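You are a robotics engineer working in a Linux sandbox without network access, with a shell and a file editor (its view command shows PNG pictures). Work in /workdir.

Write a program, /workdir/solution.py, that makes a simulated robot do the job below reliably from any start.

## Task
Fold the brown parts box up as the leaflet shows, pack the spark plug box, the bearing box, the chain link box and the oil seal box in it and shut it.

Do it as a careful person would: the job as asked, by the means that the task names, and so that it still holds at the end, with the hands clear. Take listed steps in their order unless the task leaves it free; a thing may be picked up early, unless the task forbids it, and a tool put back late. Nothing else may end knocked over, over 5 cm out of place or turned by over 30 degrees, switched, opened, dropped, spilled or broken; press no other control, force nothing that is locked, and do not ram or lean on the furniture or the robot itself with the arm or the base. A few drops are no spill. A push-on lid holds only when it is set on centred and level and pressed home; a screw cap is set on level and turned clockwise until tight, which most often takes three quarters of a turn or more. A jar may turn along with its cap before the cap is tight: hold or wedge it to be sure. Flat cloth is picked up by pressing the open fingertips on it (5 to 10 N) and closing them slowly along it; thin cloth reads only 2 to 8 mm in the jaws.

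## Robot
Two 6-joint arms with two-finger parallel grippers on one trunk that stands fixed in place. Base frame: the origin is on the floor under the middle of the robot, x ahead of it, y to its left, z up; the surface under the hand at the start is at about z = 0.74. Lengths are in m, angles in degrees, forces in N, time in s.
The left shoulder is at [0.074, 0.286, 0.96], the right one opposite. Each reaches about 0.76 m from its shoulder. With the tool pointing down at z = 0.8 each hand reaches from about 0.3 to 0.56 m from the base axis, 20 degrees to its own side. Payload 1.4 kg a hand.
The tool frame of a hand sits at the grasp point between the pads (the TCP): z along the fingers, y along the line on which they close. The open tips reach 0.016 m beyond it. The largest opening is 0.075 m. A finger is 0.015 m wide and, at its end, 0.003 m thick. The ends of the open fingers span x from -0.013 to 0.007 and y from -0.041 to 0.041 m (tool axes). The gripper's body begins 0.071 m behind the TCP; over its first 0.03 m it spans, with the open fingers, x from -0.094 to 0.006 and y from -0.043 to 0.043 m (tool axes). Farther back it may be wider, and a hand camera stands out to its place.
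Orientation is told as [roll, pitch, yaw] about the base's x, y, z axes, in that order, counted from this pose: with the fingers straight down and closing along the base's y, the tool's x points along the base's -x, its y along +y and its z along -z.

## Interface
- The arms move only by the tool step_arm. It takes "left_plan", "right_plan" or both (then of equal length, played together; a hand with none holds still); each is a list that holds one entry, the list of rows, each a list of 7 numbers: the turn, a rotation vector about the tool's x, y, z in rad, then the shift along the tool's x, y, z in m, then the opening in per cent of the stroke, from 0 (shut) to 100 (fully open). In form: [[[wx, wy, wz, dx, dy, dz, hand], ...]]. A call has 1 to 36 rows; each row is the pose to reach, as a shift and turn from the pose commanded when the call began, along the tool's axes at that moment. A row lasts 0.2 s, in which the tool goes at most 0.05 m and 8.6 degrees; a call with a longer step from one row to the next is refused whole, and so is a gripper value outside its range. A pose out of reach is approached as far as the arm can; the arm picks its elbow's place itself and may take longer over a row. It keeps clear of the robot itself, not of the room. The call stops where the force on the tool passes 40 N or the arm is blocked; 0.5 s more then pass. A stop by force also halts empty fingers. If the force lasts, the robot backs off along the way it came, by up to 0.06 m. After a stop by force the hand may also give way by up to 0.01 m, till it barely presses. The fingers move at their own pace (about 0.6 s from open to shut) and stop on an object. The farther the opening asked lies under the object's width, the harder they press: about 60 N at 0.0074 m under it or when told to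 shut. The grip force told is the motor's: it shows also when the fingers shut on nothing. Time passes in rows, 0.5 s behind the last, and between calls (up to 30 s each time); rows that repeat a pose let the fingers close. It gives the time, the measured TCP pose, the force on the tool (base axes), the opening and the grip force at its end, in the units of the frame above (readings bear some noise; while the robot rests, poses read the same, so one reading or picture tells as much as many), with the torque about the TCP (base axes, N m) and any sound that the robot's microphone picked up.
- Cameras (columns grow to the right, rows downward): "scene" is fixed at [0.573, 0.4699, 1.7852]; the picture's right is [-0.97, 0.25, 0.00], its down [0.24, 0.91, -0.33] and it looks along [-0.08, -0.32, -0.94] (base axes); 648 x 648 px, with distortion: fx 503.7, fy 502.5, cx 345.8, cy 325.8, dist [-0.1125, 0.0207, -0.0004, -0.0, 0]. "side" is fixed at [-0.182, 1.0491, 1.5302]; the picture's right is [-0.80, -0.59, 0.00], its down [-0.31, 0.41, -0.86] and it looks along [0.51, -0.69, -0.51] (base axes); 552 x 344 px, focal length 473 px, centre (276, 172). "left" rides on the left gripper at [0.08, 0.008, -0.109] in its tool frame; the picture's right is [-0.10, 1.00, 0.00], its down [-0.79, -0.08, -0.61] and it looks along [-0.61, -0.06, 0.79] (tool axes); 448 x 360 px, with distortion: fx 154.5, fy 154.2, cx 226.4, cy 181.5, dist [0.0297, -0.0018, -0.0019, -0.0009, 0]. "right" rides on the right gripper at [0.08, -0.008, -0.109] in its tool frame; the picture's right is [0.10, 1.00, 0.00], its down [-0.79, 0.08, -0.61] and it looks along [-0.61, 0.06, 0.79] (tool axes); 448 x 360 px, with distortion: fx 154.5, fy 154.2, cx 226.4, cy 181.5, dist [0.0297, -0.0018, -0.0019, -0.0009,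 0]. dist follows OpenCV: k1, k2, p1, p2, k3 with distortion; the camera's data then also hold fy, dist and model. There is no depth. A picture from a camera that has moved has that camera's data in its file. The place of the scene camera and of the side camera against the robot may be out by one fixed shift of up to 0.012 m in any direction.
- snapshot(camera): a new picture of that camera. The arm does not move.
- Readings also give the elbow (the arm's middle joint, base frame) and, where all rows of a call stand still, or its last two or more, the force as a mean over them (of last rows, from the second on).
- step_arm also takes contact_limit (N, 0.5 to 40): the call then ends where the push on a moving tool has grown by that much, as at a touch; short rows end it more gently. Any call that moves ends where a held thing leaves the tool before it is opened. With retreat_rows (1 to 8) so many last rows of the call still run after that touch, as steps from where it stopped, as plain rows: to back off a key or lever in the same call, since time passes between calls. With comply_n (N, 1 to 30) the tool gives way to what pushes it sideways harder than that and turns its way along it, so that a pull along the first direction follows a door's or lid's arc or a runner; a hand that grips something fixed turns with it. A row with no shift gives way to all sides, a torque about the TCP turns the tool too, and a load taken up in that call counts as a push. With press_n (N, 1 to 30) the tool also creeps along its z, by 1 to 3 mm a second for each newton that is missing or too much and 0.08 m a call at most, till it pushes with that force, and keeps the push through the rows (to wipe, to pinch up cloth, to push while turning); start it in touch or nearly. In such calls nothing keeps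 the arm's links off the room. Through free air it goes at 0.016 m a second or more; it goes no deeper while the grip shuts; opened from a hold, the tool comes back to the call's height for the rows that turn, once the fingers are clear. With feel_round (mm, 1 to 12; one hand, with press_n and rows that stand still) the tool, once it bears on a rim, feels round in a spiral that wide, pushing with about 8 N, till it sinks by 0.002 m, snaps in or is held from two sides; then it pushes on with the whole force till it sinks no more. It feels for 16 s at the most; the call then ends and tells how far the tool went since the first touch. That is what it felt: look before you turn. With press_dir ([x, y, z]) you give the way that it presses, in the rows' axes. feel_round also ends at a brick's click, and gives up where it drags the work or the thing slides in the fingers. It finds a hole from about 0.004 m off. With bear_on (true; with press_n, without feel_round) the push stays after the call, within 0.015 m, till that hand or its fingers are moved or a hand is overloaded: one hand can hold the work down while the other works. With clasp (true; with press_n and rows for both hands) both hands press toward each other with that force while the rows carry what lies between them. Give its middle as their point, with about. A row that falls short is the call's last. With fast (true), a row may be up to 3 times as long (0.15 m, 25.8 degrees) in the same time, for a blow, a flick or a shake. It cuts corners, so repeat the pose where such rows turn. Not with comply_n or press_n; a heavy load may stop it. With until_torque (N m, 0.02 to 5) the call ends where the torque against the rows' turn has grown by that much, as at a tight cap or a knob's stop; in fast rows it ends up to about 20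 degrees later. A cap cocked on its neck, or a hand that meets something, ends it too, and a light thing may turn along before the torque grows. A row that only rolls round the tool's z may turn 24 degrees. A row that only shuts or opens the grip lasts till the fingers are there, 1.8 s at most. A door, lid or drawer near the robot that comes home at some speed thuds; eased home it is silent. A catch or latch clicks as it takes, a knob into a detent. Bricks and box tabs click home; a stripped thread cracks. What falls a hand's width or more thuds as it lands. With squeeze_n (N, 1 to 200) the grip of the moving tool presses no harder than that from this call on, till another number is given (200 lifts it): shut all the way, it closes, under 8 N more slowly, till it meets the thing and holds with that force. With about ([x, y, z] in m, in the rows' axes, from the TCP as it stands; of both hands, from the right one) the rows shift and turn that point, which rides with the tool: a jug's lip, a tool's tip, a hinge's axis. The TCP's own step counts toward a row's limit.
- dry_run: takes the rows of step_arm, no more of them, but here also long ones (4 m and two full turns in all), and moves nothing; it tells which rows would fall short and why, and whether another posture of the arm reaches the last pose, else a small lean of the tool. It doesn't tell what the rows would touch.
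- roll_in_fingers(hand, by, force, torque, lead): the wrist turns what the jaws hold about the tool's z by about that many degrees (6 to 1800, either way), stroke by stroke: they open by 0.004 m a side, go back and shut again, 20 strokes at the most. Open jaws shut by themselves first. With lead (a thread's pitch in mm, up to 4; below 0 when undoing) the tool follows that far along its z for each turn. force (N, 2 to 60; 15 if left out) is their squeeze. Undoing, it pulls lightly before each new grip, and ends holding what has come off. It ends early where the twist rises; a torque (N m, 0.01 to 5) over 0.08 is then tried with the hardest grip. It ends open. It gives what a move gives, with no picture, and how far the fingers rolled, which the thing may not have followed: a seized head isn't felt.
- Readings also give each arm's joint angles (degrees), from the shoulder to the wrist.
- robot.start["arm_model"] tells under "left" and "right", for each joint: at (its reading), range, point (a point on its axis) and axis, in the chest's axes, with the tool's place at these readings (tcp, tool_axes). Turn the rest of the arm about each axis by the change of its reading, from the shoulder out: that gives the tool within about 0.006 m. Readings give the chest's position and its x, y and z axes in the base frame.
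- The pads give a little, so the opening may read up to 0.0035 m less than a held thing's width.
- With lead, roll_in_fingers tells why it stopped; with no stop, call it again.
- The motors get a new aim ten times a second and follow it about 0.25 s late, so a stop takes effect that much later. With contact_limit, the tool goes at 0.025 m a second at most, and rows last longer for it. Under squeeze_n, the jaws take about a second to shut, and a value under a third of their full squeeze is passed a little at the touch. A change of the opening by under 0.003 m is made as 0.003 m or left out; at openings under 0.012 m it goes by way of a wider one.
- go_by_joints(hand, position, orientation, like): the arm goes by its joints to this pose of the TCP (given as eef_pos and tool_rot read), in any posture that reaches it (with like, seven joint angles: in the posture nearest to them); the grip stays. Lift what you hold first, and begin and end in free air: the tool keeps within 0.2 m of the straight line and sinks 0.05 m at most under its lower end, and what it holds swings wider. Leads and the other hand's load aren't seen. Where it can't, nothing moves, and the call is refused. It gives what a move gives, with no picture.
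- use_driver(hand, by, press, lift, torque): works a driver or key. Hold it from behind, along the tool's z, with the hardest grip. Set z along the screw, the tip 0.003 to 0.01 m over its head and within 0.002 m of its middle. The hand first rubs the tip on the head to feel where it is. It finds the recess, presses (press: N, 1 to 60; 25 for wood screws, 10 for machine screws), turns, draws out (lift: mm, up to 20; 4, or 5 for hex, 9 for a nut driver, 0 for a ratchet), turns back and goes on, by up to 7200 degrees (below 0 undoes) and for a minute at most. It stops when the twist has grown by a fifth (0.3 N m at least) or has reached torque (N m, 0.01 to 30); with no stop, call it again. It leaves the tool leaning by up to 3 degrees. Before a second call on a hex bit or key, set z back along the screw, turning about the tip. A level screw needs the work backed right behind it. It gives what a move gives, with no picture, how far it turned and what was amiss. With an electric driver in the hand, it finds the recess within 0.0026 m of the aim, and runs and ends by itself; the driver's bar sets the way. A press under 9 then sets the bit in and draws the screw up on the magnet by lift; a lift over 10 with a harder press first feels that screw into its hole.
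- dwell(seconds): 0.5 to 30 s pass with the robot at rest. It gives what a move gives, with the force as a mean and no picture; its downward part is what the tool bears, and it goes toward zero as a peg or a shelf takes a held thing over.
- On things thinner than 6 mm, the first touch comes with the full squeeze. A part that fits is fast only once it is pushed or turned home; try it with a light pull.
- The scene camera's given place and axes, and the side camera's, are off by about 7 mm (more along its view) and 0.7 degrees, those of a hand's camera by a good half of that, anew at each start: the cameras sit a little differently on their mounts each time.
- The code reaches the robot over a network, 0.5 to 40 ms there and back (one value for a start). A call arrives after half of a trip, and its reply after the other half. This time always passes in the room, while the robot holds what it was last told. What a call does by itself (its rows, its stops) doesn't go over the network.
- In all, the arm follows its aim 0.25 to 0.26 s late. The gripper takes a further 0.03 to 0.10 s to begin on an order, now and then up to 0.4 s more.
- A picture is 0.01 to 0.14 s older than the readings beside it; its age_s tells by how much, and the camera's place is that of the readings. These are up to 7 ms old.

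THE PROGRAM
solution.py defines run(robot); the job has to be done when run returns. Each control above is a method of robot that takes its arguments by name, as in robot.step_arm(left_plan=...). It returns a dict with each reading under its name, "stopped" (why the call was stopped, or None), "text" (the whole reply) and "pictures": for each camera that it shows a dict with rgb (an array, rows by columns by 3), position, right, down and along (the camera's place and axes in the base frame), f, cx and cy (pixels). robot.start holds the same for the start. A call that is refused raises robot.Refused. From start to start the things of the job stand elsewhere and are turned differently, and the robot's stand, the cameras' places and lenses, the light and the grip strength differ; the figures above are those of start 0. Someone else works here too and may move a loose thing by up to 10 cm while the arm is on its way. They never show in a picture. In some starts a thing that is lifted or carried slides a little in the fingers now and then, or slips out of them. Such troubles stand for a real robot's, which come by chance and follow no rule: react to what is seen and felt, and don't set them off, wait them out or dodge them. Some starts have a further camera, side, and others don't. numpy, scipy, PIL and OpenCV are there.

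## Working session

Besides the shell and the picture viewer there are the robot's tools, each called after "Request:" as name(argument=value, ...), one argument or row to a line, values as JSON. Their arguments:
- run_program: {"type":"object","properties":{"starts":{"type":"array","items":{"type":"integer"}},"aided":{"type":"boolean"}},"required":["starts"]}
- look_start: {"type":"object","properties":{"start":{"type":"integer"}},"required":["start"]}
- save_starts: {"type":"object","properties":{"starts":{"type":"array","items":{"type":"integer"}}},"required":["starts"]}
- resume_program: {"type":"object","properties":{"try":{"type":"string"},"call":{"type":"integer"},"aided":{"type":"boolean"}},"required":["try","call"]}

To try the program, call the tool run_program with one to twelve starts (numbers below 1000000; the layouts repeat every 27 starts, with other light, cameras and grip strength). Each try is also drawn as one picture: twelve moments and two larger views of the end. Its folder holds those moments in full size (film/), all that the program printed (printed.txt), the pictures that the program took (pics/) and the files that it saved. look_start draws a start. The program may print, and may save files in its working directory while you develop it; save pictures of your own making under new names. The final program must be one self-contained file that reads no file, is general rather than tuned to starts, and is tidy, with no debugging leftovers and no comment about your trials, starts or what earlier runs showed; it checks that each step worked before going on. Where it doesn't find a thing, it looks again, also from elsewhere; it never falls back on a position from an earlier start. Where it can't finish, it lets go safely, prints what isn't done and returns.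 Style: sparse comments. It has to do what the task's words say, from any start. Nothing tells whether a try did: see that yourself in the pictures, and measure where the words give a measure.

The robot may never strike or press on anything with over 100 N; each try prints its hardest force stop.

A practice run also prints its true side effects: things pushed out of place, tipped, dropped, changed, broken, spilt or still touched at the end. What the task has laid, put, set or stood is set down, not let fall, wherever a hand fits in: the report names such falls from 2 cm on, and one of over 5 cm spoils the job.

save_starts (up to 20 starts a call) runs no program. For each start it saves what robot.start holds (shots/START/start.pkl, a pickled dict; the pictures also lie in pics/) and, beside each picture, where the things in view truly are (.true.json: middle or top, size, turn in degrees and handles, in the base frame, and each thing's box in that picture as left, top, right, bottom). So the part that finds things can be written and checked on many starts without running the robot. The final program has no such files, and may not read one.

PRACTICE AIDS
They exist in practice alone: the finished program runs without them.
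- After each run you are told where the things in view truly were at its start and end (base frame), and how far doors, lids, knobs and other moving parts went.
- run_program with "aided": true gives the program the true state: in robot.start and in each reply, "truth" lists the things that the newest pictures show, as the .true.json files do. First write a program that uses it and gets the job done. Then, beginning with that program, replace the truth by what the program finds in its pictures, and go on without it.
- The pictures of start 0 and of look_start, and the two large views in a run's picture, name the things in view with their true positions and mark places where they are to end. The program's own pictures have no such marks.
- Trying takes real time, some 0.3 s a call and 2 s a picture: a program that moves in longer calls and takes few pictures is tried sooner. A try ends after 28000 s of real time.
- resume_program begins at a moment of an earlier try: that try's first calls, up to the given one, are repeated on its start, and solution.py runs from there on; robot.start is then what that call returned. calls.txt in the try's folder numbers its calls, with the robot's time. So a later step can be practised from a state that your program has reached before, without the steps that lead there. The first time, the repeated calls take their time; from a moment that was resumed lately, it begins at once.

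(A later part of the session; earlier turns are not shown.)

```bash
cd /workdir; wc -l src/*; cat src/a_geom.py src/b_card.py src/c_arm.py
```

```text
      0 src/__pycache__
    115 src/a_geom.py
     68 src/b_card.py
    305 src/c_arm.py
    270 src/d_eye.py
    120 src/e_table.py
    249 src/f_bench.py
    185 src/g_place.py
    226 src/h_fold.py
    236 src/i_shut.py
    107 src/j_run.py
   1881 total
"""Folds the parts box, packs the four small boxes into it and shuts it.

Lengths are in mm, angles in degrees, forces in N. The box frame has its origin on the table
under the middle of the bottom panel, x toward the right side, y toward the lid and z up.
"""
import itertools
import re
from collections import Counter
from contextlib import suppress

import cv2
import numpy as np
from scipy.optimize import least_squares, minimize
from scipy.spatial.distance import cdist
from scipy.spatial.transform import Rotation

LEFT, RIGHT = -1, 1
TABLE = 740.0
DOWN = np.diag([-1.0, 1.0, -1.0])
X, Y, Z = np.eye(3)


class Failed(Exception):
    pass


def vec(*a):
    return np.array(a, float)


def norm(v):
    return np.linalg.norm(v, axis=-1)


def unit(v):
    v = np.asarray(v, float)
    return v / (norm(v)[..., None] + 1e-12)


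def cross(a, b):
    return a[..., [1, 2, 0]] * b[..., [2, 0, 1]] - a[..., [2, 0, 1]] * b[..., [1, 2, 0]]


def sin(deg):
    return np.sin(np.radians(deg))


def cos(deg):
    return np.cos(np.radians(deg))


def wrap(deg, period=360):
    return (deg + period / 2) % period - period / 2


def rot(axis, deg=1.0):
    return cv2.Rodrigues(np.asarray(axis, float) * np.radians(deg))[0]


def rotvec(R):
    return np.degrees(Rotation.from_matrix(R).as_rotvec())


def pose(R=None, p=(0, 0, 0)):
    T = np.eye(4)
    if R is not None:
        T[:3, :3] = R
    T[:3, 3] = p
    return T


def flat_pose(x, y, yaw, z=TABLE):
    return pose(rot(Z, yaw), (x, y, z))


def yaw_of(T):
    return np.degrees(np.arctan2(T[1, 0], T[0, 0]))


def place_of(T):
    return vec(*T[:2, 3], yaw_of(T))


def inv(T):
    return pose(T[:3, :3].T, -T[:3, :3].T @ T[:3, 3])


def apply(T, p):
    return np.asarray(p, float) @ T[:3, :3].T + T[:3, 3]


def turn_about(axis, point, deg):
    R = rot(axis, deg)
    return pose(R, point - R @ point)


def nudge(x):
    return pose(rot(x[:3]), x[3:6])


def blend(A, B, t):
    R = A[:3, :3] @ rot(rotvec(A[:3, :3].T @ B[:3, :3]), t)
    return pose(R, A[:3, 3] + t * (B[:3, 3] - A[:3, 3]))


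def nearest_rotation(M):
    u, _, v = np.linalg.svd(np.array(M, float))
    return u @ v


def facing(fingers, camera):
    """Tool axes with the fingers along one direction and the camera's side toward the other."""
    z = unit(fingers)
    x = unit(camera - np.dot(camera, z) * z)
    return np.array([x, cross(z, x), z]).T
from a_geom import *  # build: drop

THICK = 3.0
MID = THICK / 2


def mirrored(half):
    return half + [(-x, y) for x, y in half[::-1]]


def blank():
    """Per panel: parent, a point of its hinge, the way it lies from there, and its flat outline."""
    panels = {
        "bottom": (None, (0, 0), (0, 0), mirrored([(96.5, -71.6), (96.5, 71.6)])),
        "front": ("bottom", (0, -71.6), (0, -1), mirrored([(96, -122.7), (96, -71.6)])),
        "top": ("front", (0, -122.7), (0, -1), mirrored([(92, -129.4), (92, -122.7)])),
        "inner": ("top", (0, -129.4), (0, -1), mirrored([(90, -180), (92, -129.4)])),
        "back": ("bottom", (0, 71.6), (0, 1), mirrored([(96, 71.6), (96, 122.7)])),
        "lid": ("back", (0, 122.7), (0, 1), mirrored([(92.5, 122.7), (92.5, 255.1)])),
        "flap": ("lid", (0, 255.1), (0, 1), mirrored([(87, 255.1), (77, 301)])),
    }
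    sided = {
        "side": ("bottom", (96.5, 0), (1, 0), [(96.5, -68.2), (148, -68.2), (148, 68.2), (96.5, 68.2)]),
        "front ear": ("side", (122, -68.2), (0, -1), [(100, -129), (135, -129), (145, -112), (145, -68.2), (100, -68.2)]),
        "back ear": ("side", (122, 68.2), (0, 1), [(100, 68.2), (146, 68.2), (146, 110), (136, 127.5), (100, 127.5)]),
        "wing": ("lid", (92.5, 190), (1, 0), [(92.5, 127), (106, 134), (121, 152), (135, 177), (135, 234), (92.5, 250)]),
    }
    for s in (LEFT, RIGHT):
        for name, (parent, at, way, outline) in sided.items():
            panels[name, s] = ((parent, s) if parent in sided else parent, (s * at[0], at[1]),
                               (s * way[0], way[1]), [(s * x, y) for x, y in outline[::s]])
    return panels


PANELS = blank()
HINGES = [name for name in PANELS if name != "bottom"]


def hinge(name):
    _, at, way, _ = PANELS[name]
    return cross(vec(*way, 0), Z), vec(*at, MID)


def fold(angles):
    """Where each panel lies in the box frame, as a motion from its place in the flat blank."""
    T, angles = {"bottom": np.eye(4)}, {"top": angles.get("inner", 0), **angles}
    for name in HINGES:
        T[name] = T[PANELS[name][0]] @ turn_about(*hinge(name), angles.get(name, 0.0))
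    return T


def on_card(angles, name, x, y, off=0.0):
    """A point of a panel, given in the flat blank, so far off its outer face."""
    return apply(fold(angles)[name], (x, y, -off))


def beyond(outline, points):
    """How far points lie outside a convex outline that runs anticlockwise."""
    corners = np.array(outline, float)
    along = unit(np.roll(corners, -1, 0) - corners)
    normals = np.c_[along[:, 1], -along[:, 0]]
    return (points[..., :2] @ normals.T - (normals * corners).sum(1)).max(-1)


def slab_gap(spheres, T, outline, low, high):
    p = apply(inv(T), spheres[:, :3])
    off = np.maximum(low - p[:, 2], p[:, 2] - high)
    return (np.hypot(beyond(outline, p).clip(0), off.clip(0)) - spheres[:, 3]).min()
from b_card import *  # build: drop

JOINTS = [0, 1, 3, 4, 5, 6]
STIFFNESS = vec(350, 350, 300, 50, 20, 15) * 1000 * np.pi / 180
FRICTION = vec(0.08, 0.27, 0.12, 0.6, 0.6, 0.6)
STROKE = 75.0
TIP = vec(2, 0, 16)


def beads(*capsules):
    return np.array([[*p, r] for a, b, r in capsules for p in np.linspace(a, b, 2 + int(norm(vec(*a) - b) / r))])


FINGER = beads(((3, 0, 10), (-4, 0, -10), 7), ((-8, 0, -16), (-14, 0, -28), 14), ((-20, 0, -38), (-32, 0, -52), 22),
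               ((-5, 0, -40), (-8, 0, -60), 18))
HAND = beads(((-55, 0, -58), (-60, 0, -60), 22), ((-43, 0, -105), (-43, 0, -165), 32),
             *[((-80, y, -86), (-8, y, -86), 17) for y in (-29, 0, 29)],
             ((-15, 0, -150), (85, 0, -132), 7), ((92, 0, -124), (93, 0, -126), 21))


def camera_pose(data):
    return pose(nearest_rotation([data["right"], data["down"], data["along"]]).T, 1000 * vec(*data["position"]))


class Arm:
    def __init__(self, start, side):
        self.side = side
        self.name = "left" if side == LEFT else "right"
        model = start["arm_model"][self.name]
        chest = 1000 * vec(*start["chest position"])
        self.at = np.array(model["at"])[JOINTS]
        self.low, self.high = np.array(model["range"])[JOINTS].T + [[4], [-4]]
        self.low[2], self.high[2] = 34, 160
        self.points = 1000 * np.array(model["point"])[JOINTS] + chest
        self.axes = unit(np.array(model["axis"])[JOINTS])
        self.tool = pose(nearest_rotation(model["tool_axes"]).T, 1000 * vec(*model["tcp"]) + chest)
        self.offset, self.shift = np.zeros(6), np.zeros(3)
        self.q = np.array(start[self.name + "_joint angles"])[JOINTS]
        self.read(start)
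        self.settle()
        self.opening, self.load = self.width, 0
        self.told_mount = self.mount = inv(self.reading) @ camera_pose(start["pictures"][self.name])

    def read(self, reply):
        n = self.name
        R = Rotation.from_euler("xyz", reply[n + "_tool_rot"], degrees=True).as_matrix() @ DOWN
        self.reading = pose(R, 1000 * vec(*reply[n + "_eef_pos"]))
        self.q = np.array(reply[n + "_joint angles"])[JOINTS]
        self.width = 1000 * reply[n + "_width"]
        self.force = vec(*reply[n + "_force"])
        self.torque = 1000 * vec(*reply[n + "_wrist_torque"])

    def settle(self, q=None):
        self.aim = self.goal = self.q if q is None else q
        self.drag, self.push = np.zeros(6), np.zeros(3)

    def chain(self, q):
        T, points, axes = np.eye(4), [], []
        for p, a, d in zip(self.points, self.axes, q - self.at):
            points.append(apply(T, p))
            axes.append(T[:3, :3] @ a)
            T = T @ turn_about(a, p, d)
        return T @ self.tool, np.array(points), np.array(axes)

    def fk(self, q):
        return self.chain(q)[0]

    def jacobian(self, q, tip=TIP):
        """The true tool pose at these motor angles, and how the tip shifts and turns with each."""
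        T, points, axes = self.chain(q + self.offset)
        return pose(None, self.shift) @ T, np.radians(cross(axes, apply(T, tip) - points)).T, axes.T

    @property
    def now(self):
        return self.jacobian(self.q)[0]

    def tip(self, tip=TIP):
        return apply(self.now, tip)

    def bulk(self, q, opening=0.0):
        """Spheres (x, y, z, radius) that cover the arm."""
        T, points, axes = self.chain(q + self.offset)
        _, shoulder, elbow, wrist, knuckle, _ = points
        crook = elbow + 55 * cross(unit(wrist - elbow), axes[2])
        links = beads((shoulder, elbow, 45), (crook, wrist, 40), (wrist - 15 * axes[3], wrist + 15 * axes[3], 36),
                      (wrist, knuckle, 32), (knuckle + 22 * axes[4], knuckle - 34 * axes[4], 34))
        hand = np.vstack([FINGER + (0, opening / 2, 0, 0), FINGER - (0, opening / 2, 0, 0), HAND, (*TIP, self.load)])
        return np.vstack([np.c_[apply(T, hand[:, :3]), hand[:, 3]], links]) + [*self.shift, 0]

    def solve(self, point, R, tip=TIP, q=None):
        """Motor angles that bring the tip to the point; the tool leans off R where the joints need it."""
        q = np.clip(np.r_[self.goal[:5], 0] if q is None else q, self.low, self.high)
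        for _ in range(60):
            T, Jp, Jr = self.jacobian(q, tip)
            miss = point - apply(T, tip)
            J = np.vstack([Jp, 0.15 * Jr])
            e = np.r_[miss, 0.15 * rotvec(R @ T[:3, :3].T)]
            free = np.ones(6, bool)
            for _ in range(3):
                A = J * free
                step = np.linalg.solve(A.T @ A + 0.004 * np.eye(6), A.T @ e)
                stuck = free & (((q >= self.high) & (step > 0)) | ((q <= self.low) & (step < 0)))
                if not stuck.any():
                    break
                free &= ~stuck
            size = np.abs(step).max()
            q = np.clip(q + step * min(1, 15 / (size + 1e-9)), self.low, self.high)
            if size < 0.02:
                break
        T = self.jacobian(q)[0]
        return q, norm(point - apply(T, tip)), norm(rotvec(R @ T[:3, :3].T))

    def spring(self, q, force, tip):
        """How far the joints' aim has to lie beyond q for the tip to push with that force."""
        return np.degrees(self.jacobian(q, tip)[1].T @ force) / STIFFNESS

    def lacking(self, way, direction):
        """The further push along a direction that would bring the tip to its place."""
        give = direction @ self.jacobian(self.q, way.tip)[1] @ self.spring(self.q, direction, way.tip)
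        return direction @ (way.point - self.tip(way.tip)) / give


def gap(a, b):
    return (norm(a[:, None, :3] - b[:, :3]) - a[:, 3:] - b[:, 3]).min()


class Way:
    """A place for a fingertip in the base frame, with the push it is to give there."""

    def __init__(self, point, R, tip=TIP, opening=None, push=(0, 0, 0), speed=150):
        self.point, self.R, self.tip, self.opening = vec(*point), R, vec(*tip), opening
        self.push, self.speed = vec(*push), speed

    def moved(self, by):
        return Way(self.point + by, self.R, self.tip, self.opening)

    def backed(self, by):
        return self.moved(-by * self.R[:, 2])


class Rig:
    def __init__(self, robot):
        self.robot = robot
        self.arms = {s: Arm(robot.start, s) for s in (LEFT, RIGHT)}
        self.text, self.clicks = "", 0

    def call(self, control, **arguments):
        try:
            reply = getattr(self.robot, control)(**arguments)
        except self.robot.Refused as refusal:
            for arm in self.arms.values():
                arm.settle()
            raise Failed(f"{control} was refused: {refusal}")
        if "left_eef_pos" in reply:
            self.text = reply["text"]
            self.clicks += sum(line.count("click") for line in self.text.splitlines() if line.startswith("heard"))
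            for arm in self.arms.values():
                arm.read(reply)
        return reply

    def wait(self, seconds):
        self.call("dwell", seconds=seconds)

    def jump(self, side, q):
        arm = self.arms[side]
        T = arm.fk(q)
        self.call("go_by_joints", hand=arm.name, position=(T[:3, 3] / 1000).tolist(),
                  orientation=Rotation.from_matrix(T[:3, :3] @ DOWN).as_euler("xyz", degrees=True).tolist(),
                  like=np.insert(q, 2, 0).tolist())
        arm.settle(q)

    def plan(self, side, ways):
        """For each way, rows of (goal, drag, push, aim, opening) that lead the arm there."""
        arm = self.arms[side]
        q, drag, push, aim, opening = arm.goal, arm.drag, arm.push, arm.aim, arm.opening
        legs = []
        for way in ways:
            rows = []
            legs.append(rows)
            end, miss, _ = arm.solve(way.point, way.R, way.tip, q)
            if miss > 6:
                raise Failed(f"the {arm.name} hand can't reach {np.round(way.point)}")
            A, B = (arm.jacobian(k)[0] @ pose(None, way.tip) for k in (q, end))
            if (way.opening or 0) > opening:
                opening = min(max(opening, arm.width), way.opening)
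            push0, opening0 = push, opening
            opening1 = opening if way.opening is None else way.opening
            steps = max(norm(B[:3, 3] - A[:3, 3]) / (0.2 * way.speed), norm(rotvec(A[:3, :3].T @ B[:3, :3])) / 6,
                        norm(way.push - push) / 6, abs(opening1 - opening) / 25, 1)
            for t in np.linspace(0, 1, int(np.ceil(steps)) + 1)[1:]:
                T = blend(A, B, t)
                last, q = q, end if t == 1 else arm.solve(T[:3, 3], T[:3, :3], way.tip, q)[0]
                drag = np.clip(drag + 3 * (q - last), -FRICTION, FRICTION)
                push, opening = push0 + t * (way.push - push0), opening0 + t * (opening1 - opening0)
                before, aim = aim, np.clip(q + drag + arm.spring(q, push, way.tip), arm.low - 3, arm.high + 3)
                D = inv(arm.fk(before)) @ arm.fk(aim)
                parts = int(max(norm(D[:3, 3]) / 45, norm(rotvec(D[:3, :3])) / 8)) + 1
                rows += [(q, drag, push, before + (aim - before) * (k + 1) / parts, opening) for k in range(parts)]
        return legs

    def play(self, plans, **options):
        plans = {s: rows for s, rows in plans.items() if rows}
        length = max(map(len, plans.values()), default=0)
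        queue = [{s: rows[min(i, len(rows) - 1)] for s, rows in plans.items()} for i in range(length)]
        standing = {s: (arm.goal, arm.drag, arm.push, arm.aim, arm.opening) for s, arm in self.arms.items()}
        for _ in range(length + 3):
            if not queue:
                break
            batch, queue = queue[:36], queue[36:]
            arguments = dict(options)
            for s in batch[0]:
                arm = self.arms[s]
                back, steps = inv(arm.fk(arm.aim)), []
                for row in batch:
                    arm.goal, arm.drag, arm.push, arm.aim, arm.opening = row[s]
                    D = back @ arm.fk(arm.aim)
                    steps.append([*np.radians(rotvec(D[:3, :3])).tolist(), *(D[:3, 3] / 1000).tolist(),
                                  float(np.clip(100 * arm.opening / STROKE, 0, 100))])
                arguments[arm.name + "_plan"] = [steps]
            stopped = self.call("step_arm", **arguments)["stopped"]
            if stopped or "out of reach" in self.text:
                for s in self.arms if stopped else plans:
                    self.arms[s].settle()
                if "left the tool" not in (stopped or ""):
                    raise Failed(f"the arm stopped: {stopped or 'out of reach'}")
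                if self.arms[RIGHT].load:
                    self.arms[RIGHT].load = 0
                    raise Failed("the small box has slipped out")
                # Card that slides out of the jaws stops both arms, and they take up their ways again.
                rest = [{**standing, **row} for row in batch[int(re.search(r"row (\d+)", stopped)[1]) - 1:] + queue]
                queue = [{s: (*row[:3], (row[3] + self.arms[s].q) / 2, row[4]) for s, row in rest[0].items()}] + rest

    def move(self, ways, **options):
        plans = {s: self.plan(s, w) for s, w in ways.items()}
        if len({len(legs) for legs in plans.values()}) == 1:
            for legs in zip(*plans.values()):
                n = max(map(len, legs))
                for rows in legs:
                    rows[:] = [rows[i * len(rows) // n] for i in range(n)]
        self.play({s: sum(legs, []) for s, legs in plans.items()}, **options)

    def room(self, spheres):
        """How much room the spheres have toward the table and the robot's stand."""
        x, _, z, r = spheres.T
        return min((z - r).min() - TABLE, np.maximum(x - r - 165, z - r - 880).min())

    def route(self, side, way):
        """The shortest clear path through the joints, by way of raised and drawn-back places."""
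        arm, other = self.arms[side], self.arms[-side]
        others, opening = other.bulk(other.q, other.width), max(arm.opening, way.opening or 0)
        end, miss, _ = arm.solve(way.point, way.R, way.tip)
        if miss > 6:
            raise Failed(f"the {arm.name} hand can't reach {np.round(way.point)}")

        def room(q):
            spheres = arm.bulk(q, opening)
            return min(self.room(spheres), gap(spheres, others) - 15)

        def stops(q):
            T = arm.jacobian(q)[0]
            shifts = [-60 * T[:3, 2], 60 * Z, 130 * Z, 60 * Z - 90 * T[:3, 2], (0, -side * 90, 100), (-40, -side * 150, 140)]
            return [q] + [arm.solve(apply(T, TIP) + d, T[:3, :3], TIP, q)[0] for d in shifts]

        def length(path):
            return np.abs(np.diff(path, axis=0) * (3, 3, 2, 1, 1, 0.7)).max(1).sum()

        def shortfall(path, limit):
            worst, done, total = 0, 0, length(path)
            for a, b in zip(path, path[1:]):
                step = length([a, b])
                for t in np.linspace(0, 1, int(step / 6) + 2)[1:]:
                    wanted = min(25, first + (done + t * step) / 3, last + (total - done - t * step) / 3)
                    worst = max(worst, wanted - room(a + t * (b - a)))
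                    if worst >= limit:
                        return worst
                done += step
            return worst

        first, last = room(arm.goal) - 3, room(end) - 3
        best, least = None, np.inf
        for path in sorted(([arm.goal, a, b, end] for a in stops(arm.goal) for b in stops(end)), key=length):
            short = shortfall(path, least)
            if short < least:
                best, least = path, short
            if least == 0:
                break
        self.least = least  # build: drop
        if least > 25:
            raise Failed(f"no clear way for the {arm.name} hand")
        return best

    def travel(self, side, way, **options):
        arm, rows = self.arms[side], []
        path, aim = self.route(side, way), arm.aim
        opening = arm.opening if way.opening is None else way.opening
        for a, b in zip(path, path[1:]):
            drag = np.clip(3 * (b - a), -FRICTION, FRICTION)
            while np.abs(b - a).max() > 1e-6:
                step = b + drag - aim
                pace = norm(arm.jacobian(aim)[1] @ step) / 36, norm(arm.jacobian(aim)[2] @ step) / 7, np.abs(step).max() / 9
                aim = aim + step / max(1, *pace)
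                rows.append((aim - drag, drag, np.zeros(3), aim, opening))
                if max(pace) <= 1:
                    break
        self.play({side: rows or [(arm.goal, arm.drag, arm.push, aim, opening)]}, **options)wc: src/__pycache__: Is a directory
```

```bash
cd /workdir; cat src/d_eye.py src/e_table.py
```

```text
from c_arm import *  # build: drop

WARMTH, SHADE = 0, 1


def finger_points(opening, sides=(-1, 1)):
    z = np.arange(16, -72, -2.0)
    thick, rear = np.interp(-z, [-16, 0, 20, 38, 55, 71], [1.4, 3.9, 8.7, 16, 26, 26]), np.maximum(z - 19, -70)
    return np.vstack([np.c_[x + 0 * z, s * (opening / 2 + y) + 0 * z, z]
                      for s in sides for x in (8, rear, (8 + rear) / 2) for y in (0, thick)])


def corners(low, high):
    return np.array(list(itertools.product(*zip(low, high))), float)


def along_outline(outline, step):
    """Points along an anticlockwise outline, and the outward direction at each."""
    points, outward = [], []
    for a, b in zip(np.array(outline, float), np.roll(outline, -1, 0)):
        n, (dx, dy) = int(norm(b - a) / step), unit(b - a)
        points += [(*(a + (k + 0.5) / n * (b - a)), 0) for k in range(n)]
        outward += [(dy, -dx, 0)] * n
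    return np.array(points), np.array(outward)


class Picture:
    """A picture with the believed pose of its camera, which may be out by slack (degrees, mm) about pivot."""

    def __init__(self, data, T, slack, pivot=None):
        self.data, self.slack, self.pivot = data, slack, T[:3, 3] if pivot is None else pivot
        self.T, self.believed, self.change, self.cast, self.contents = T, T, np.zeros(6), 0, []
        self.focal, self.centre = vec(data["f"], data.get("fy", data["f"])), vec(data["cx"], data["cy"])
        self.dist = data.get("dist", np.zeros(5))
        self.rgb = cv2.GaussianBlur(data["rgb"].astype("f4"), (0, 0), 0.7)
        total = self.rgb.sum(-1) + 30
        self.warmth = (self.rgb[..., 0] - self.rgb[..., 2]) / total / 0.03
        self.tones = np.dstack([self.warmth, total / cv2.GaussianBlur(total, (0, 0), 6) / 0.12])
        self.robot = np.full(total.shape, 1e6, "f4")
        self.robot[:3] = self.robot[-3:] = self.robot[:, :3] = self.robot[:, -3:] = 0

    def project(self, points, T=None):
        c = apply(inv(self.T if T is None else T), points)
        x, y = np.moveaxis(c[..., :2] / np.maximum(c[..., 2:], 1), -1, 0)
        k1, k2, p1, p2, k3 = self.dist
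        r = np.minimum(x * x + y * y, 4)
        s = 1 + r * (k1 + r * (k2 + r * k3))
        return self.centre + self.focal * np.stack([x * s + 2 * p1 * x * y + p2 * (r + 2 * x * x),
                                                    y * s + p1 * (r + 2 * y * y) + 2 * p2 * x * y], -1)

    def rays(self, pixels):
        lens = np.array([[self.focal[0], 0, self.centre[0]], [0, self.focal[1], self.centre[1]], [0, 0, 1]])
        flat = cv2.undistortPoints(np.asarray(pixels, float).reshape(-1, 1, 2), lens, vec(*self.dist))[:, 0]
        return unit(np.c_[flat, np.ones(len(flat))]) @ self.T[:3, :3].T

    def on_plane(self, pixels, z):
        rays = self.rays(pixels)
        return self.T[:3, 3] + rays * (z - self.T[2, 3]) / np.minimum(rays[:, 2:], -1e-3)

    def correct(self, change):
        self.change = change
        self.T = pose(None, self.pivot) @ nudge(change) @ pose(None, -self.pivot) @ self.believed

    def shift_by(self, D):
        D = D @ self.T @ inv(self.believed)
        self.correct(np.r_[rotvec(D[:3, :3]), apply(D, self.pivot) - self.pivot])

    def at(self, image, pixels):
        u, v = np.moveaxis(np.clip(pixels + 0.5, 0, np.array(image.shape[1::-1]) - 1).astype(int), -1, 0)
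        return image[v, u]

    def hide_spheres(self, spheres):
        height, width = self.robot.shape
        grid = np.dstack(np.meshgrid(np.arange(1.5, width, 4), np.arange(1.5, height, 4)))
        centres, radii = spheres[:, :3] - self.T[:3, 3], spheres[:, 3] + 8
        far = self.rays(grid) @ centres.T
        far = np.where((far > 0) & (norm(centres) ** 2 - far ** 2 < radii ** 2), far - radii - 20, 1e6).min(1)
        self.robot = np.minimum(self.robot, cv2.resize(far.astype("f4").reshape(grid.shape[:2]), (width, height), interpolation=cv2.INTER_NEAREST))

    def hide_hull(self, points):
        hull = cv2.convexHull(self.project(points).clip(-2000, 2000).astype("i4"))
        cv2.fillConvexPoly(self.robot, hull, 0)
        cv2.polylines(self.robot, [hull], True, 0, 7)

    def normals(self, points, outward, along):
        pixels = self.project(points)
        normal = unit(self.project(points + along) - pixels)[:, ::-1] * (1, -1)
        return pixels, normal * np.sign(((self.project(points + outward) - pixels) * normal).sum(1))[:, None]

    def steps(self, pixels, normal, reach):
        """How each tone falls across an edge, for every half pixel that the edge may lie off its place."""
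        offsets = np.arange(-reach - 1, reach + 1.1, 0.5)
        grid = (pixels[:, None] + offsets[:, None] * normal[:, None]).astype("f4")
        side = 1.5 * (normal[:, None, ::-1] * (1, -1)).astype("f4")
        tones = sum(cv2.remap(self.tones, grid + k * side, None, cv2.INTER_LINEAR, borderMode=cv2.BORDER_REPLICATE)
                    for k in (-1, 0, 1)) / 3
        return offsets[2:-2], (tones[:, :-4] - tones[:, 4:]) * (self.at(self.robot, grid[:, 2:-2]) > 0)[..., None]

    def search(self, tone, points, outward, along, middle, span, turn):
        """Where on the table an outline with a higher tone inside fits best, and how well, from 0 to 1."""
        x, y, yaw = middle
        for step, twist in ((12, 6), (4, 2), (1.5, 0.7)):
            blur = max(1, 0.55 * step * self.focal[0] / norm(self.T[:3, 3] - (x, y, TABLE)))
            fall = -2 * np.dstack(np.gradient(cv2.GaussianBlur(tone, (0, 0), 1))[::-1])
            fall *= ((self.robot > 1e5) / (norm(fall) + 1))[..., None]
            fall = cv2.GaussianBlur(fall, (0, 0), blur)
            ticks = [np.arange(-(s // step), s // step + 1) * step for s in np.broadcast_to(span, 2)]
            grid = np.array([(x + dx, y + dy, TABLE) for dx in ticks[0] for dy in ticks[1]])
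            found = []
            for a in yaw + np.arange(-(turn // twist), turn // twist + 1) * twist:
                p, *directions = np.array([points, outward, along]) @ rot(Z, a).T
                normal = self.normals(p + (x, y, TABLE), *directions)[1]
                score = (self.at(fall, self.project(grid[:, None] + p)) * normal).sum(-1).mean(-1)
                found.append((score.max(), *grid[score.argmax(), :2], a))
            (fit, x, y, yaw), span, turn = max(found), 1.2 * step, 1.2 * twist
        return flat_pose(x, y, yaw), fit


RIM_STEP = 7
RIMS = [along_outline(PANELS[name][3], RIM_STEP) for name in PANELS]
RIM_PANEL = np.concatenate([[i] * len(points) for i, (points, _) in enumerate(RIMS)])
RIM, RIM_OUT = np.vstack([points for points, _ in RIMS]) + MID * Z, np.vstack([out for _, out in RIMS])
BORDERS = np.array([np.resize(np.c_[out[:, :2], -(points * out).sum(1)][np.unique(out, True, axis=0)[1]], (6, 3))
                    for points, out in (along_outline(PANELS[name][3], 3) for name in PANELS)])


def frames_of(B, angles):
    return B @ np.array(list(fold(angles).values()))


def carry(frames, panel, points):
    return np.einsum("nij,nj->ni", frames[panel, :3, :3], points) + frames[panel, :3, 3]


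def first_hit(frames, eye, targets):
    """The panel that each ray from the eye meets first, and how far off."""
    origin = np.einsum("kj,kji->ki", eye - frames[:, :3, 3], frames[:, :3, :3])
    rays = unit(targets - eye) @ frames[:, :3, :3]
    far = (MID - origin[:, 2:]) / (rays[..., 2] + 1e-9)
    hits = origin[:, None, :2] + far[..., None] * rays[..., :2]
    inside = (hits @ BORDERS[..., :2].transpose(0, 2, 1) + BORDERS[:, None, :, 2] < 0).all(-1)
    far = np.where(inside & (far > 0), far, np.inf)
    return far.argmin(0), far.min(0)


def best_peak(offsets, steps):
    """For each row of steps, where its best peak lies and how clear it is, from 0 to 1."""
    steps = steps.clip(0)
    peak = np.pad((steps[:, 1:-1] >= steps[:, :-2]) & (steps[:, 1:-1] > steps[:, 2:]), ((0, 0), (1, 1)))
    clear = peak * steps / (1 + steps) * np.exp(-0.3 * (offsets / offsets[-1]) ** 2)
    i, k = np.arange(len(steps)), clear.argmax(1).clip(1, len(offsets) - 2)
    bend = np.maximum(2 * steps[i, k] - steps[i, k - 1] - steps[i, k + 1], 1e-6)
    return offsets[k] + (0.25 * (steps[i, k + 1] - steps[i, k - 1]) / bend).clip(-0.5, 0.5), clear[i, k]


class Edges:
    """The edges of the card that a picture should show, each with the step in tone expected across it."""

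    def __init__(self, picture, frames, masked=True):
        self.picture, eye = picture, picture.T[:3, 3]
        points = carry(frames, RIM_PANEL, RIM)
        keep = picture.at(picture.robot, picture.project(points)) > (norm(points - eye) if masked else -1e3)
        panel, points = RIM_PANEL[keep], points[keep]
        R, view, depth = frames[panel, :3, :3], unit(points - eye), norm(points - eye)
        out = np.einsum("nij,nj->ni", R, RIM_OUT[keep])
        along = cross(out, R[..., 2])
        aside = cross(along, view)
        slant = norm(aside)
        aside = unit(aside) * np.sign((aside * out).sum(1))[:, None]
        behind, far = first_hit(frames, eye, points + 5 * aside)
        faces = frames[:, :3, 2] * np.sign(((eye - frames[:, :3, 3]) * frames[:, :3, 2]).sum(1))[:, None]
        own, other, self.free = faces[panel], faces[behind], np.isinf(far)
        crease = ~self.free & (np.abs(far - depth) < 9)
        beside = eye + unit(points + 5 * aside - eye) * far.clip(0, 1e4)[:, None]
        level = ((own * other).sum(1) > 0.93) & (np.abs(((beside - points) * own).sum(1)) < 5)
        points += MID * (self.free[:, None] * own * np.sign((own * aside).sum(1))[:, None] + crease[:, None] * (own + other))
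        keep = (first_hit(frames, eye, points)[1] > depth - 5) & (far > depth - 9) & ~level & (slant > 0.3)
        brighter = own[:, 2] - other[:, 2]
        self.sign = (np.sign(brighter) * (np.abs(brighter) > 0.4))[keep]
        self.panel, self.free, self.out, self.along = panel[keep], self.free[keep], aside[keep], along[keep]
        self.points = points[keep]
        self.local = np.einsum("nj,nji->ni", self.points - frames[self.panel, :3, 3], R[keep])

    def find(self, reach):
        """Looks for each edge across its place; gives how clearly it shows, from 0 to 1."""
        if not len(self.points):
            self.target = self.normal = np.zeros((0, 2))
            self.clear = np.zeros(0)
            return self.clear
        pixels, self.normal = self.picture.normals(self.points, self.out, self.along)
        offsets, steps = self.picture.steps(pixels, self.normal, reach)
        sign = self.sign[:, None]
        shade = np.where(sign, sign * steps[..., SHADE], 0.7 * np.abs(steps[..., SHADE]))
        off, self.clear = best_peak(offsets, np.where(self.free[:, None], steps[..., WARMTH], shade))
        self.target = pixels + off[:, None] * self.normal
        return self.clear

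    def misses(self, frames):
        pixels = self.picture.project(carry(frames, self.panel, self.local))
        return ((pixels - self.target) * self.normal).sum(1)

    def merit(self):
        """How well the picture bears the edges out; those that lie on one another there count once."""
        sights = self.points - self.picture.T[:3, 3]
        overlap = (1 - cdist(unit(sights), unit(sights)) * norm(sights) / RIM_STEP).clip(0)
        return ((self.find(2) - 0.35) / overlap.sum(0)).sum()


def align(pictures, B, angles, slack=(0.001, 0.001), loose=None, reaches=(6, 3, 2)):
    """Fits the box's place, the loose hinges and the cameras' poses to the edges in the pictures."""
    loose = loose or {}
    scales = np.r_[slack[1], slack[1], slack[0], list(loose.values()), np.repeat([p.slack for p in pictures], 3)]

    def state(u):
        x = u * scales
        for picture, change in zip(pictures, x[3 + len(loose):].reshape(-1, 6)):
            picture.correct(change)
        return flat_pose(*place_of(B) + x[:3]), {**angles, **{name: angles[name] + d for name, d in zip(loose, x[3:])}}

    def misses(u):
        frames = frames_of(*state(u))
        return np.concatenate([e.misses(frames) for e in edges])

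    u = np.concatenate([np.zeros(3 + len(loose)), *[picture.change for picture in pictures]]) / scales
    for reach in reaches:
        frames = frames_of(*state(u))
        edges = [Edges(picture, frames) for picture in pictures]
        trust = (np.concatenate([e.find(reach) for e in edges]) - 0.25).clip(0)
        miss = misses(u)
        J = np.array([misses(u + 0.01 * d) - miss for d in np.eye(len(u))]).T / 0.01
        step = np.zeros(len(u))
        for width in np.geomspace(reach, max(0.7, reach / 4), 6):
            weight = 0.5 * trust / (1 + ((miss + J @ step) / width) ** 2) ** 2
            step = -np.linalg.solve(J.T * weight @ J + np.eye(len(u)), J.T * weight @ miss + u)
        u += step
    return state(u)


def finger_edges(opening):
    """Points on the fingers' outline as the hand's camera sees it, with the outward and the running direction."""
    outer = [(8.4, 1.35, 14), (8.5, 2.65, 8), (8.6, 3.9, 0), (8.7, 4.95, -6), (8.8, 5.85, -12), (8.9, 8.65, -20),
             (9, 12.35, -29), (9.1, 15.95, -38)]
    inner = [(-6.1, 0, 13), (-11.4, 0, 7), (-16.6, 0, 1), (-20.6, 0, -5), (-24.4, 0, -11), (-28.3, 0, -17), (-32.2, 0, -23)]
    rows = [((6, y, 17), Z, Y) for y in (0.9, 1.3)]
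    for line, outward in ((outer, Y), (inner * int(opening > 40), -Y)):
        for a, b in zip(np.array(line), line[1:]):
            rows += [(a + t * (b - a), outward, unit(b - a)) for t in (0, 0.33, 0.66)]
    rows = np.array(rows) + [Y * opening / 2, 0 * Y, 0 * Y]
    return np.vstack([rows, rows * (1, -1, 1)]).transpose(1, 0, 2)


def fit_mount(told, shots):
    """The camera's pose in the tool frame, from the fingers in its pictures; shots holds (data, opening)."""
    pictures = [(Picture(data, told, None), *finger_edges(opening)) for data, opening in shots]
    x = np.zeros(6)
    for reach in (10, 6, 3, 2):
        found = []
        for picture, points, outward, along in pictures:
            picture.T = told @ nudge(x)
            pixels, normal = picture.normals(points, outward, along)
            offsets, steps = picture.steps(pixels, normal, reach)
            off, clear = best_peak(offsets, -steps[..., SHADE])
            found.append((picture, points, pixels + off[:, None] * normal, normal * (clear > 0.55)[:, None]))

        def misses(x):
            return np.concatenate([((picture.project(points, told @ nudge(x)) - target) * normal).sum(1)
                                   for picture, points, target, normal in found] + [x * (3, 3, 3, 0.08, 0.08, 0.08)])

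        x = least_squares(misses, x, loss="soft_l1", f_scale=0.4).x
    return told @ nudge(x)
from d_eye import *  # build: drop

BOARD, BOARD_THICK = (180, 240), 9
LEAFLET, LEAFLET_LEAN = (305, 428), 30
ITEMS = {"bearing box": (46, 46, 18), "spark plug box": (23, 88, 22),
         "chain link box": (36, 60, 18), "oil seal box": (50, 54, 17)}
HUES = {"bearing box": (-0.33, 0.4), "spark plug box": (0.18, -0.9), "chain link box": (0.88, -0.13),
        "oil seal box": (-0.42, -0.36), "rag": (0.72, -0.5), "card": (0.19, -0.31), "dim card": (0.33, -0.52),
        "dark card": (0.48, -0.8), "grey": (0, -0.03)}
PALEST = {"bearing box": 0.5, "oil seal box": 0.6, "chain link box": 0.65}


def rectangle(a, b):
    return [(-a / 2, -b / 2), (a / 2, -b / 2), (a / 2, b / 2), (-a / 2, b / 2)]


def find_card(picture, B, angles, span, turn):
    """Searches round B for the card's outline against the table."""
    edges = Edges(picture, frames_of(B, angles), masked=False)
    pick = np.flatnonzero(edges.free)
    pick = pick[::max(1, len(pick) // 70)]
    local = apply(inv(B), edges.points[pick]), edges.out[pick] @ B[:3, :3], edges.along[pick] @ B[:3, :3]
    return picture.search(picture.warmth, *local, place_of(B), span, turn)


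def find_board(picture):
    points, outward = along_outline(rectangle(*BOARD), 15)
    return picture.search(picture.warmth, points + 7 * Z, outward, cross(outward, Z), (450, -230, 0), (200, 240), 90)


def find_leaflet(picture):
    """Leaves the top edge out, which a cupboard may hide."""
    points, outward = along_outline(rectangle(*LEAFLET), 20)
    points, outward = points[points[:, 0] < 100], outward[points[:, 0] < 100]
    paper, R = cv2.morphologyEx(np.log(picture.rgb[..., 1] + 10) / 0.2, cv2.MORPH_CLOSE, np.ones((5, 5))), rot(Y, LEAFLET_LEAN - 90)
    return picture.search(paper, (points + (LEAFLET[0] / 2, 0, 0)) @ R.T, outward @ R.T, cross(outward, Z) @ R.T,
                          (650, 560, 0), (190, 230), 42)


def find_table_edge(picture):
    """The farthest line across the whole view at which the table may end toward the robot."""
    xs = np.arange(160, 350, 3.0)
    grid = np.dstack([*np.meshgrid(xs, np.arange(-350, 650, 10.0)), np.full((100, len(xs)), TABLE)])
    pixels = picture.project(grid)
    tones = picture.at(picture.tones, pixels)
    steps = cv2.dilate(norm(tones[:, 3:] - tones[:, :-3]), np.ones((1, 3)))
    strength = np.ma.median(np.ma.masked_where(picture.at(picture.robot, pixels)[:, 3:] < 1e5, steps), 0).filled(0)
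    return xs[3:][strength >= min(1.2, 0.7 * strength.max())].max() - 8


def hues(picture):
    logs = np.log(picture.rgb + 10)
    return logs[..., [0, 2]] - logs[..., 1:2]


def colour_cast(picture, B):
    """How far the flat blank's hue in a picture lies off that of card."""
    pixels = picture.project(apply(B, [(x, y, THICK) for x in range(-80, 81, 10) for y in range(-160, 240, 10)]))
    return np.median(picture.at(hues(picture), pixels[picture.at(picture.robot, pixels) > 1e5]), 0) - HUES["card"]


def likeness(picture, name):
    """For each pixel, from -1 to 1, how much more it has a thing's colour than any other."""
    hue = hues(picture) - picture.cast
    colours = {key: vec(*colour) for key, colour in HUES.items()}
    own = colours.pop(name)
    nearest = own * (hue @ own / (own @ own)).clip(PALEST.get(name, 1), 1.5)[..., None]
    other = np.min([norm(hue - colour) for colour in colours.values()], 0)
    return ((other - norm(hue - nearest)) / 0.12).clip(-0.7, 1) * (picture.robot > 1e5)


def patches(like):
    """The outlines of the patches of a colour, the largest first."""
    mask = cv2.morphologyEx((cv2.GaussianBlur(like, (0, 0), 1.2) > 0.25).astype("u1"), cv2.MORPH_CLOSE, np.ones((3, 3)))
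    contours = cv2.findContours(mask, cv2.RETR_EXTERNAL, cv2.CHAIN_APPROX_NONE)[0]
    return [c[:, 0] for c in sorted(contours, key=cv2.contourArea, reverse=True)[:8]]


def find_rag(picture):
    """A sphere round the rag, if there is one."""
    redness = (hues(picture) - picture.cast)[..., 0] * (picture.robot > 1e5)
    for patch in patches(redness - 0.27)[:1]:
        (x, y), radius = cv2.minEnclosingCircle(picture.on_plane(patch, TABLE + 20)[:, :2].astype("f4"))
        if 60 < radius < 220:
            return vec(x, y, TABLE, 0.9 * radius)
    return vec(0, 0, 0, 0)


def find_item(picture, name, floor, near=None):
    """The pose and the extents (short, long, high) of a small box that lies on whatever has the height floor(x, y)."""
    like, (a, b, c), found = likeness(picture, name), ITEMS[name], []
    for patch in patches(like):
        middle = (patch.min(0) + patch.max(0)) // 2
        x, y, z = picture.on_plane(middle, TABLE + 20)[0]
        scale = picture.focal[0] / norm(picture.T[:3, 3] - (x, y, z))
        area = cv2.contourArea(cv2.convexHull(patch)) / scale ** 2
        if not (0.25 * a * c < area < 8 * a * b and 150 < x < 850 and abs(y) < 650) or (near is not None and norm(near[:2] - (x, y)) > 130):
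            continue
        low = (middle - 1.3 * b * scale).astype(int).clip(0)
        window = like[low[1]:middle[1] + int(1.3 * b * scale), low[0]:middle[0] + int(1.3 * b * scale)]
        for size, likely in (((a, b, c), 1), ((c, b, a), 0.7), ((c, a, b), 0.6))[:3 if scale > 0.55 else 1]:
            shape = corners((-size[0] / 2, -size[1] / 2, 0), (size[0] / 2, size[1] / 2, size[2]))

            def cover(u):
                hull = cv2.convexHull((16 * (picture.project(apply(flat_pose(*u, floor(x, y)), shape)) - low)).astype("i4"))
                return cv2.fillConvexPoly(np.zeros(window.shape, "u1"), hull, 255, cv2.LINE_AA, 4)

            def misfit(u):
                return -(cover(u) * window).sum() / 255

            start = min((vec(x, y, yaw) for yaw in range(0, 180, 15)), key=misfit)
            for step in (8, 3):
                simplex = start + np.vstack([np.zeros(3), np.diag([step, step, 2 * step])])
                start = minimize(misfit, start, method="Nelder-Mead", options={"initial_simplex": simplex, "xatol": 0.4, "fatol": 9}).x
            inside = cover(start)
            ring = cv2.dilate(inside, np.ones((3, 3)), iterations=max(2, int(8 * scale))) - inside
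            contrast = np.average(window.clip(0), weights=inside + 1e-9) - np.average(window.clip(0), weights=ring + 1e-9)
            if contrast > 0.35:
                found.append((likely * misfit(start) / scale ** 2, flat_pose(*start, floor(x, y)), vec(*size)))
    return min(found, key=lambda f: f[0])[1:] if found else None
```

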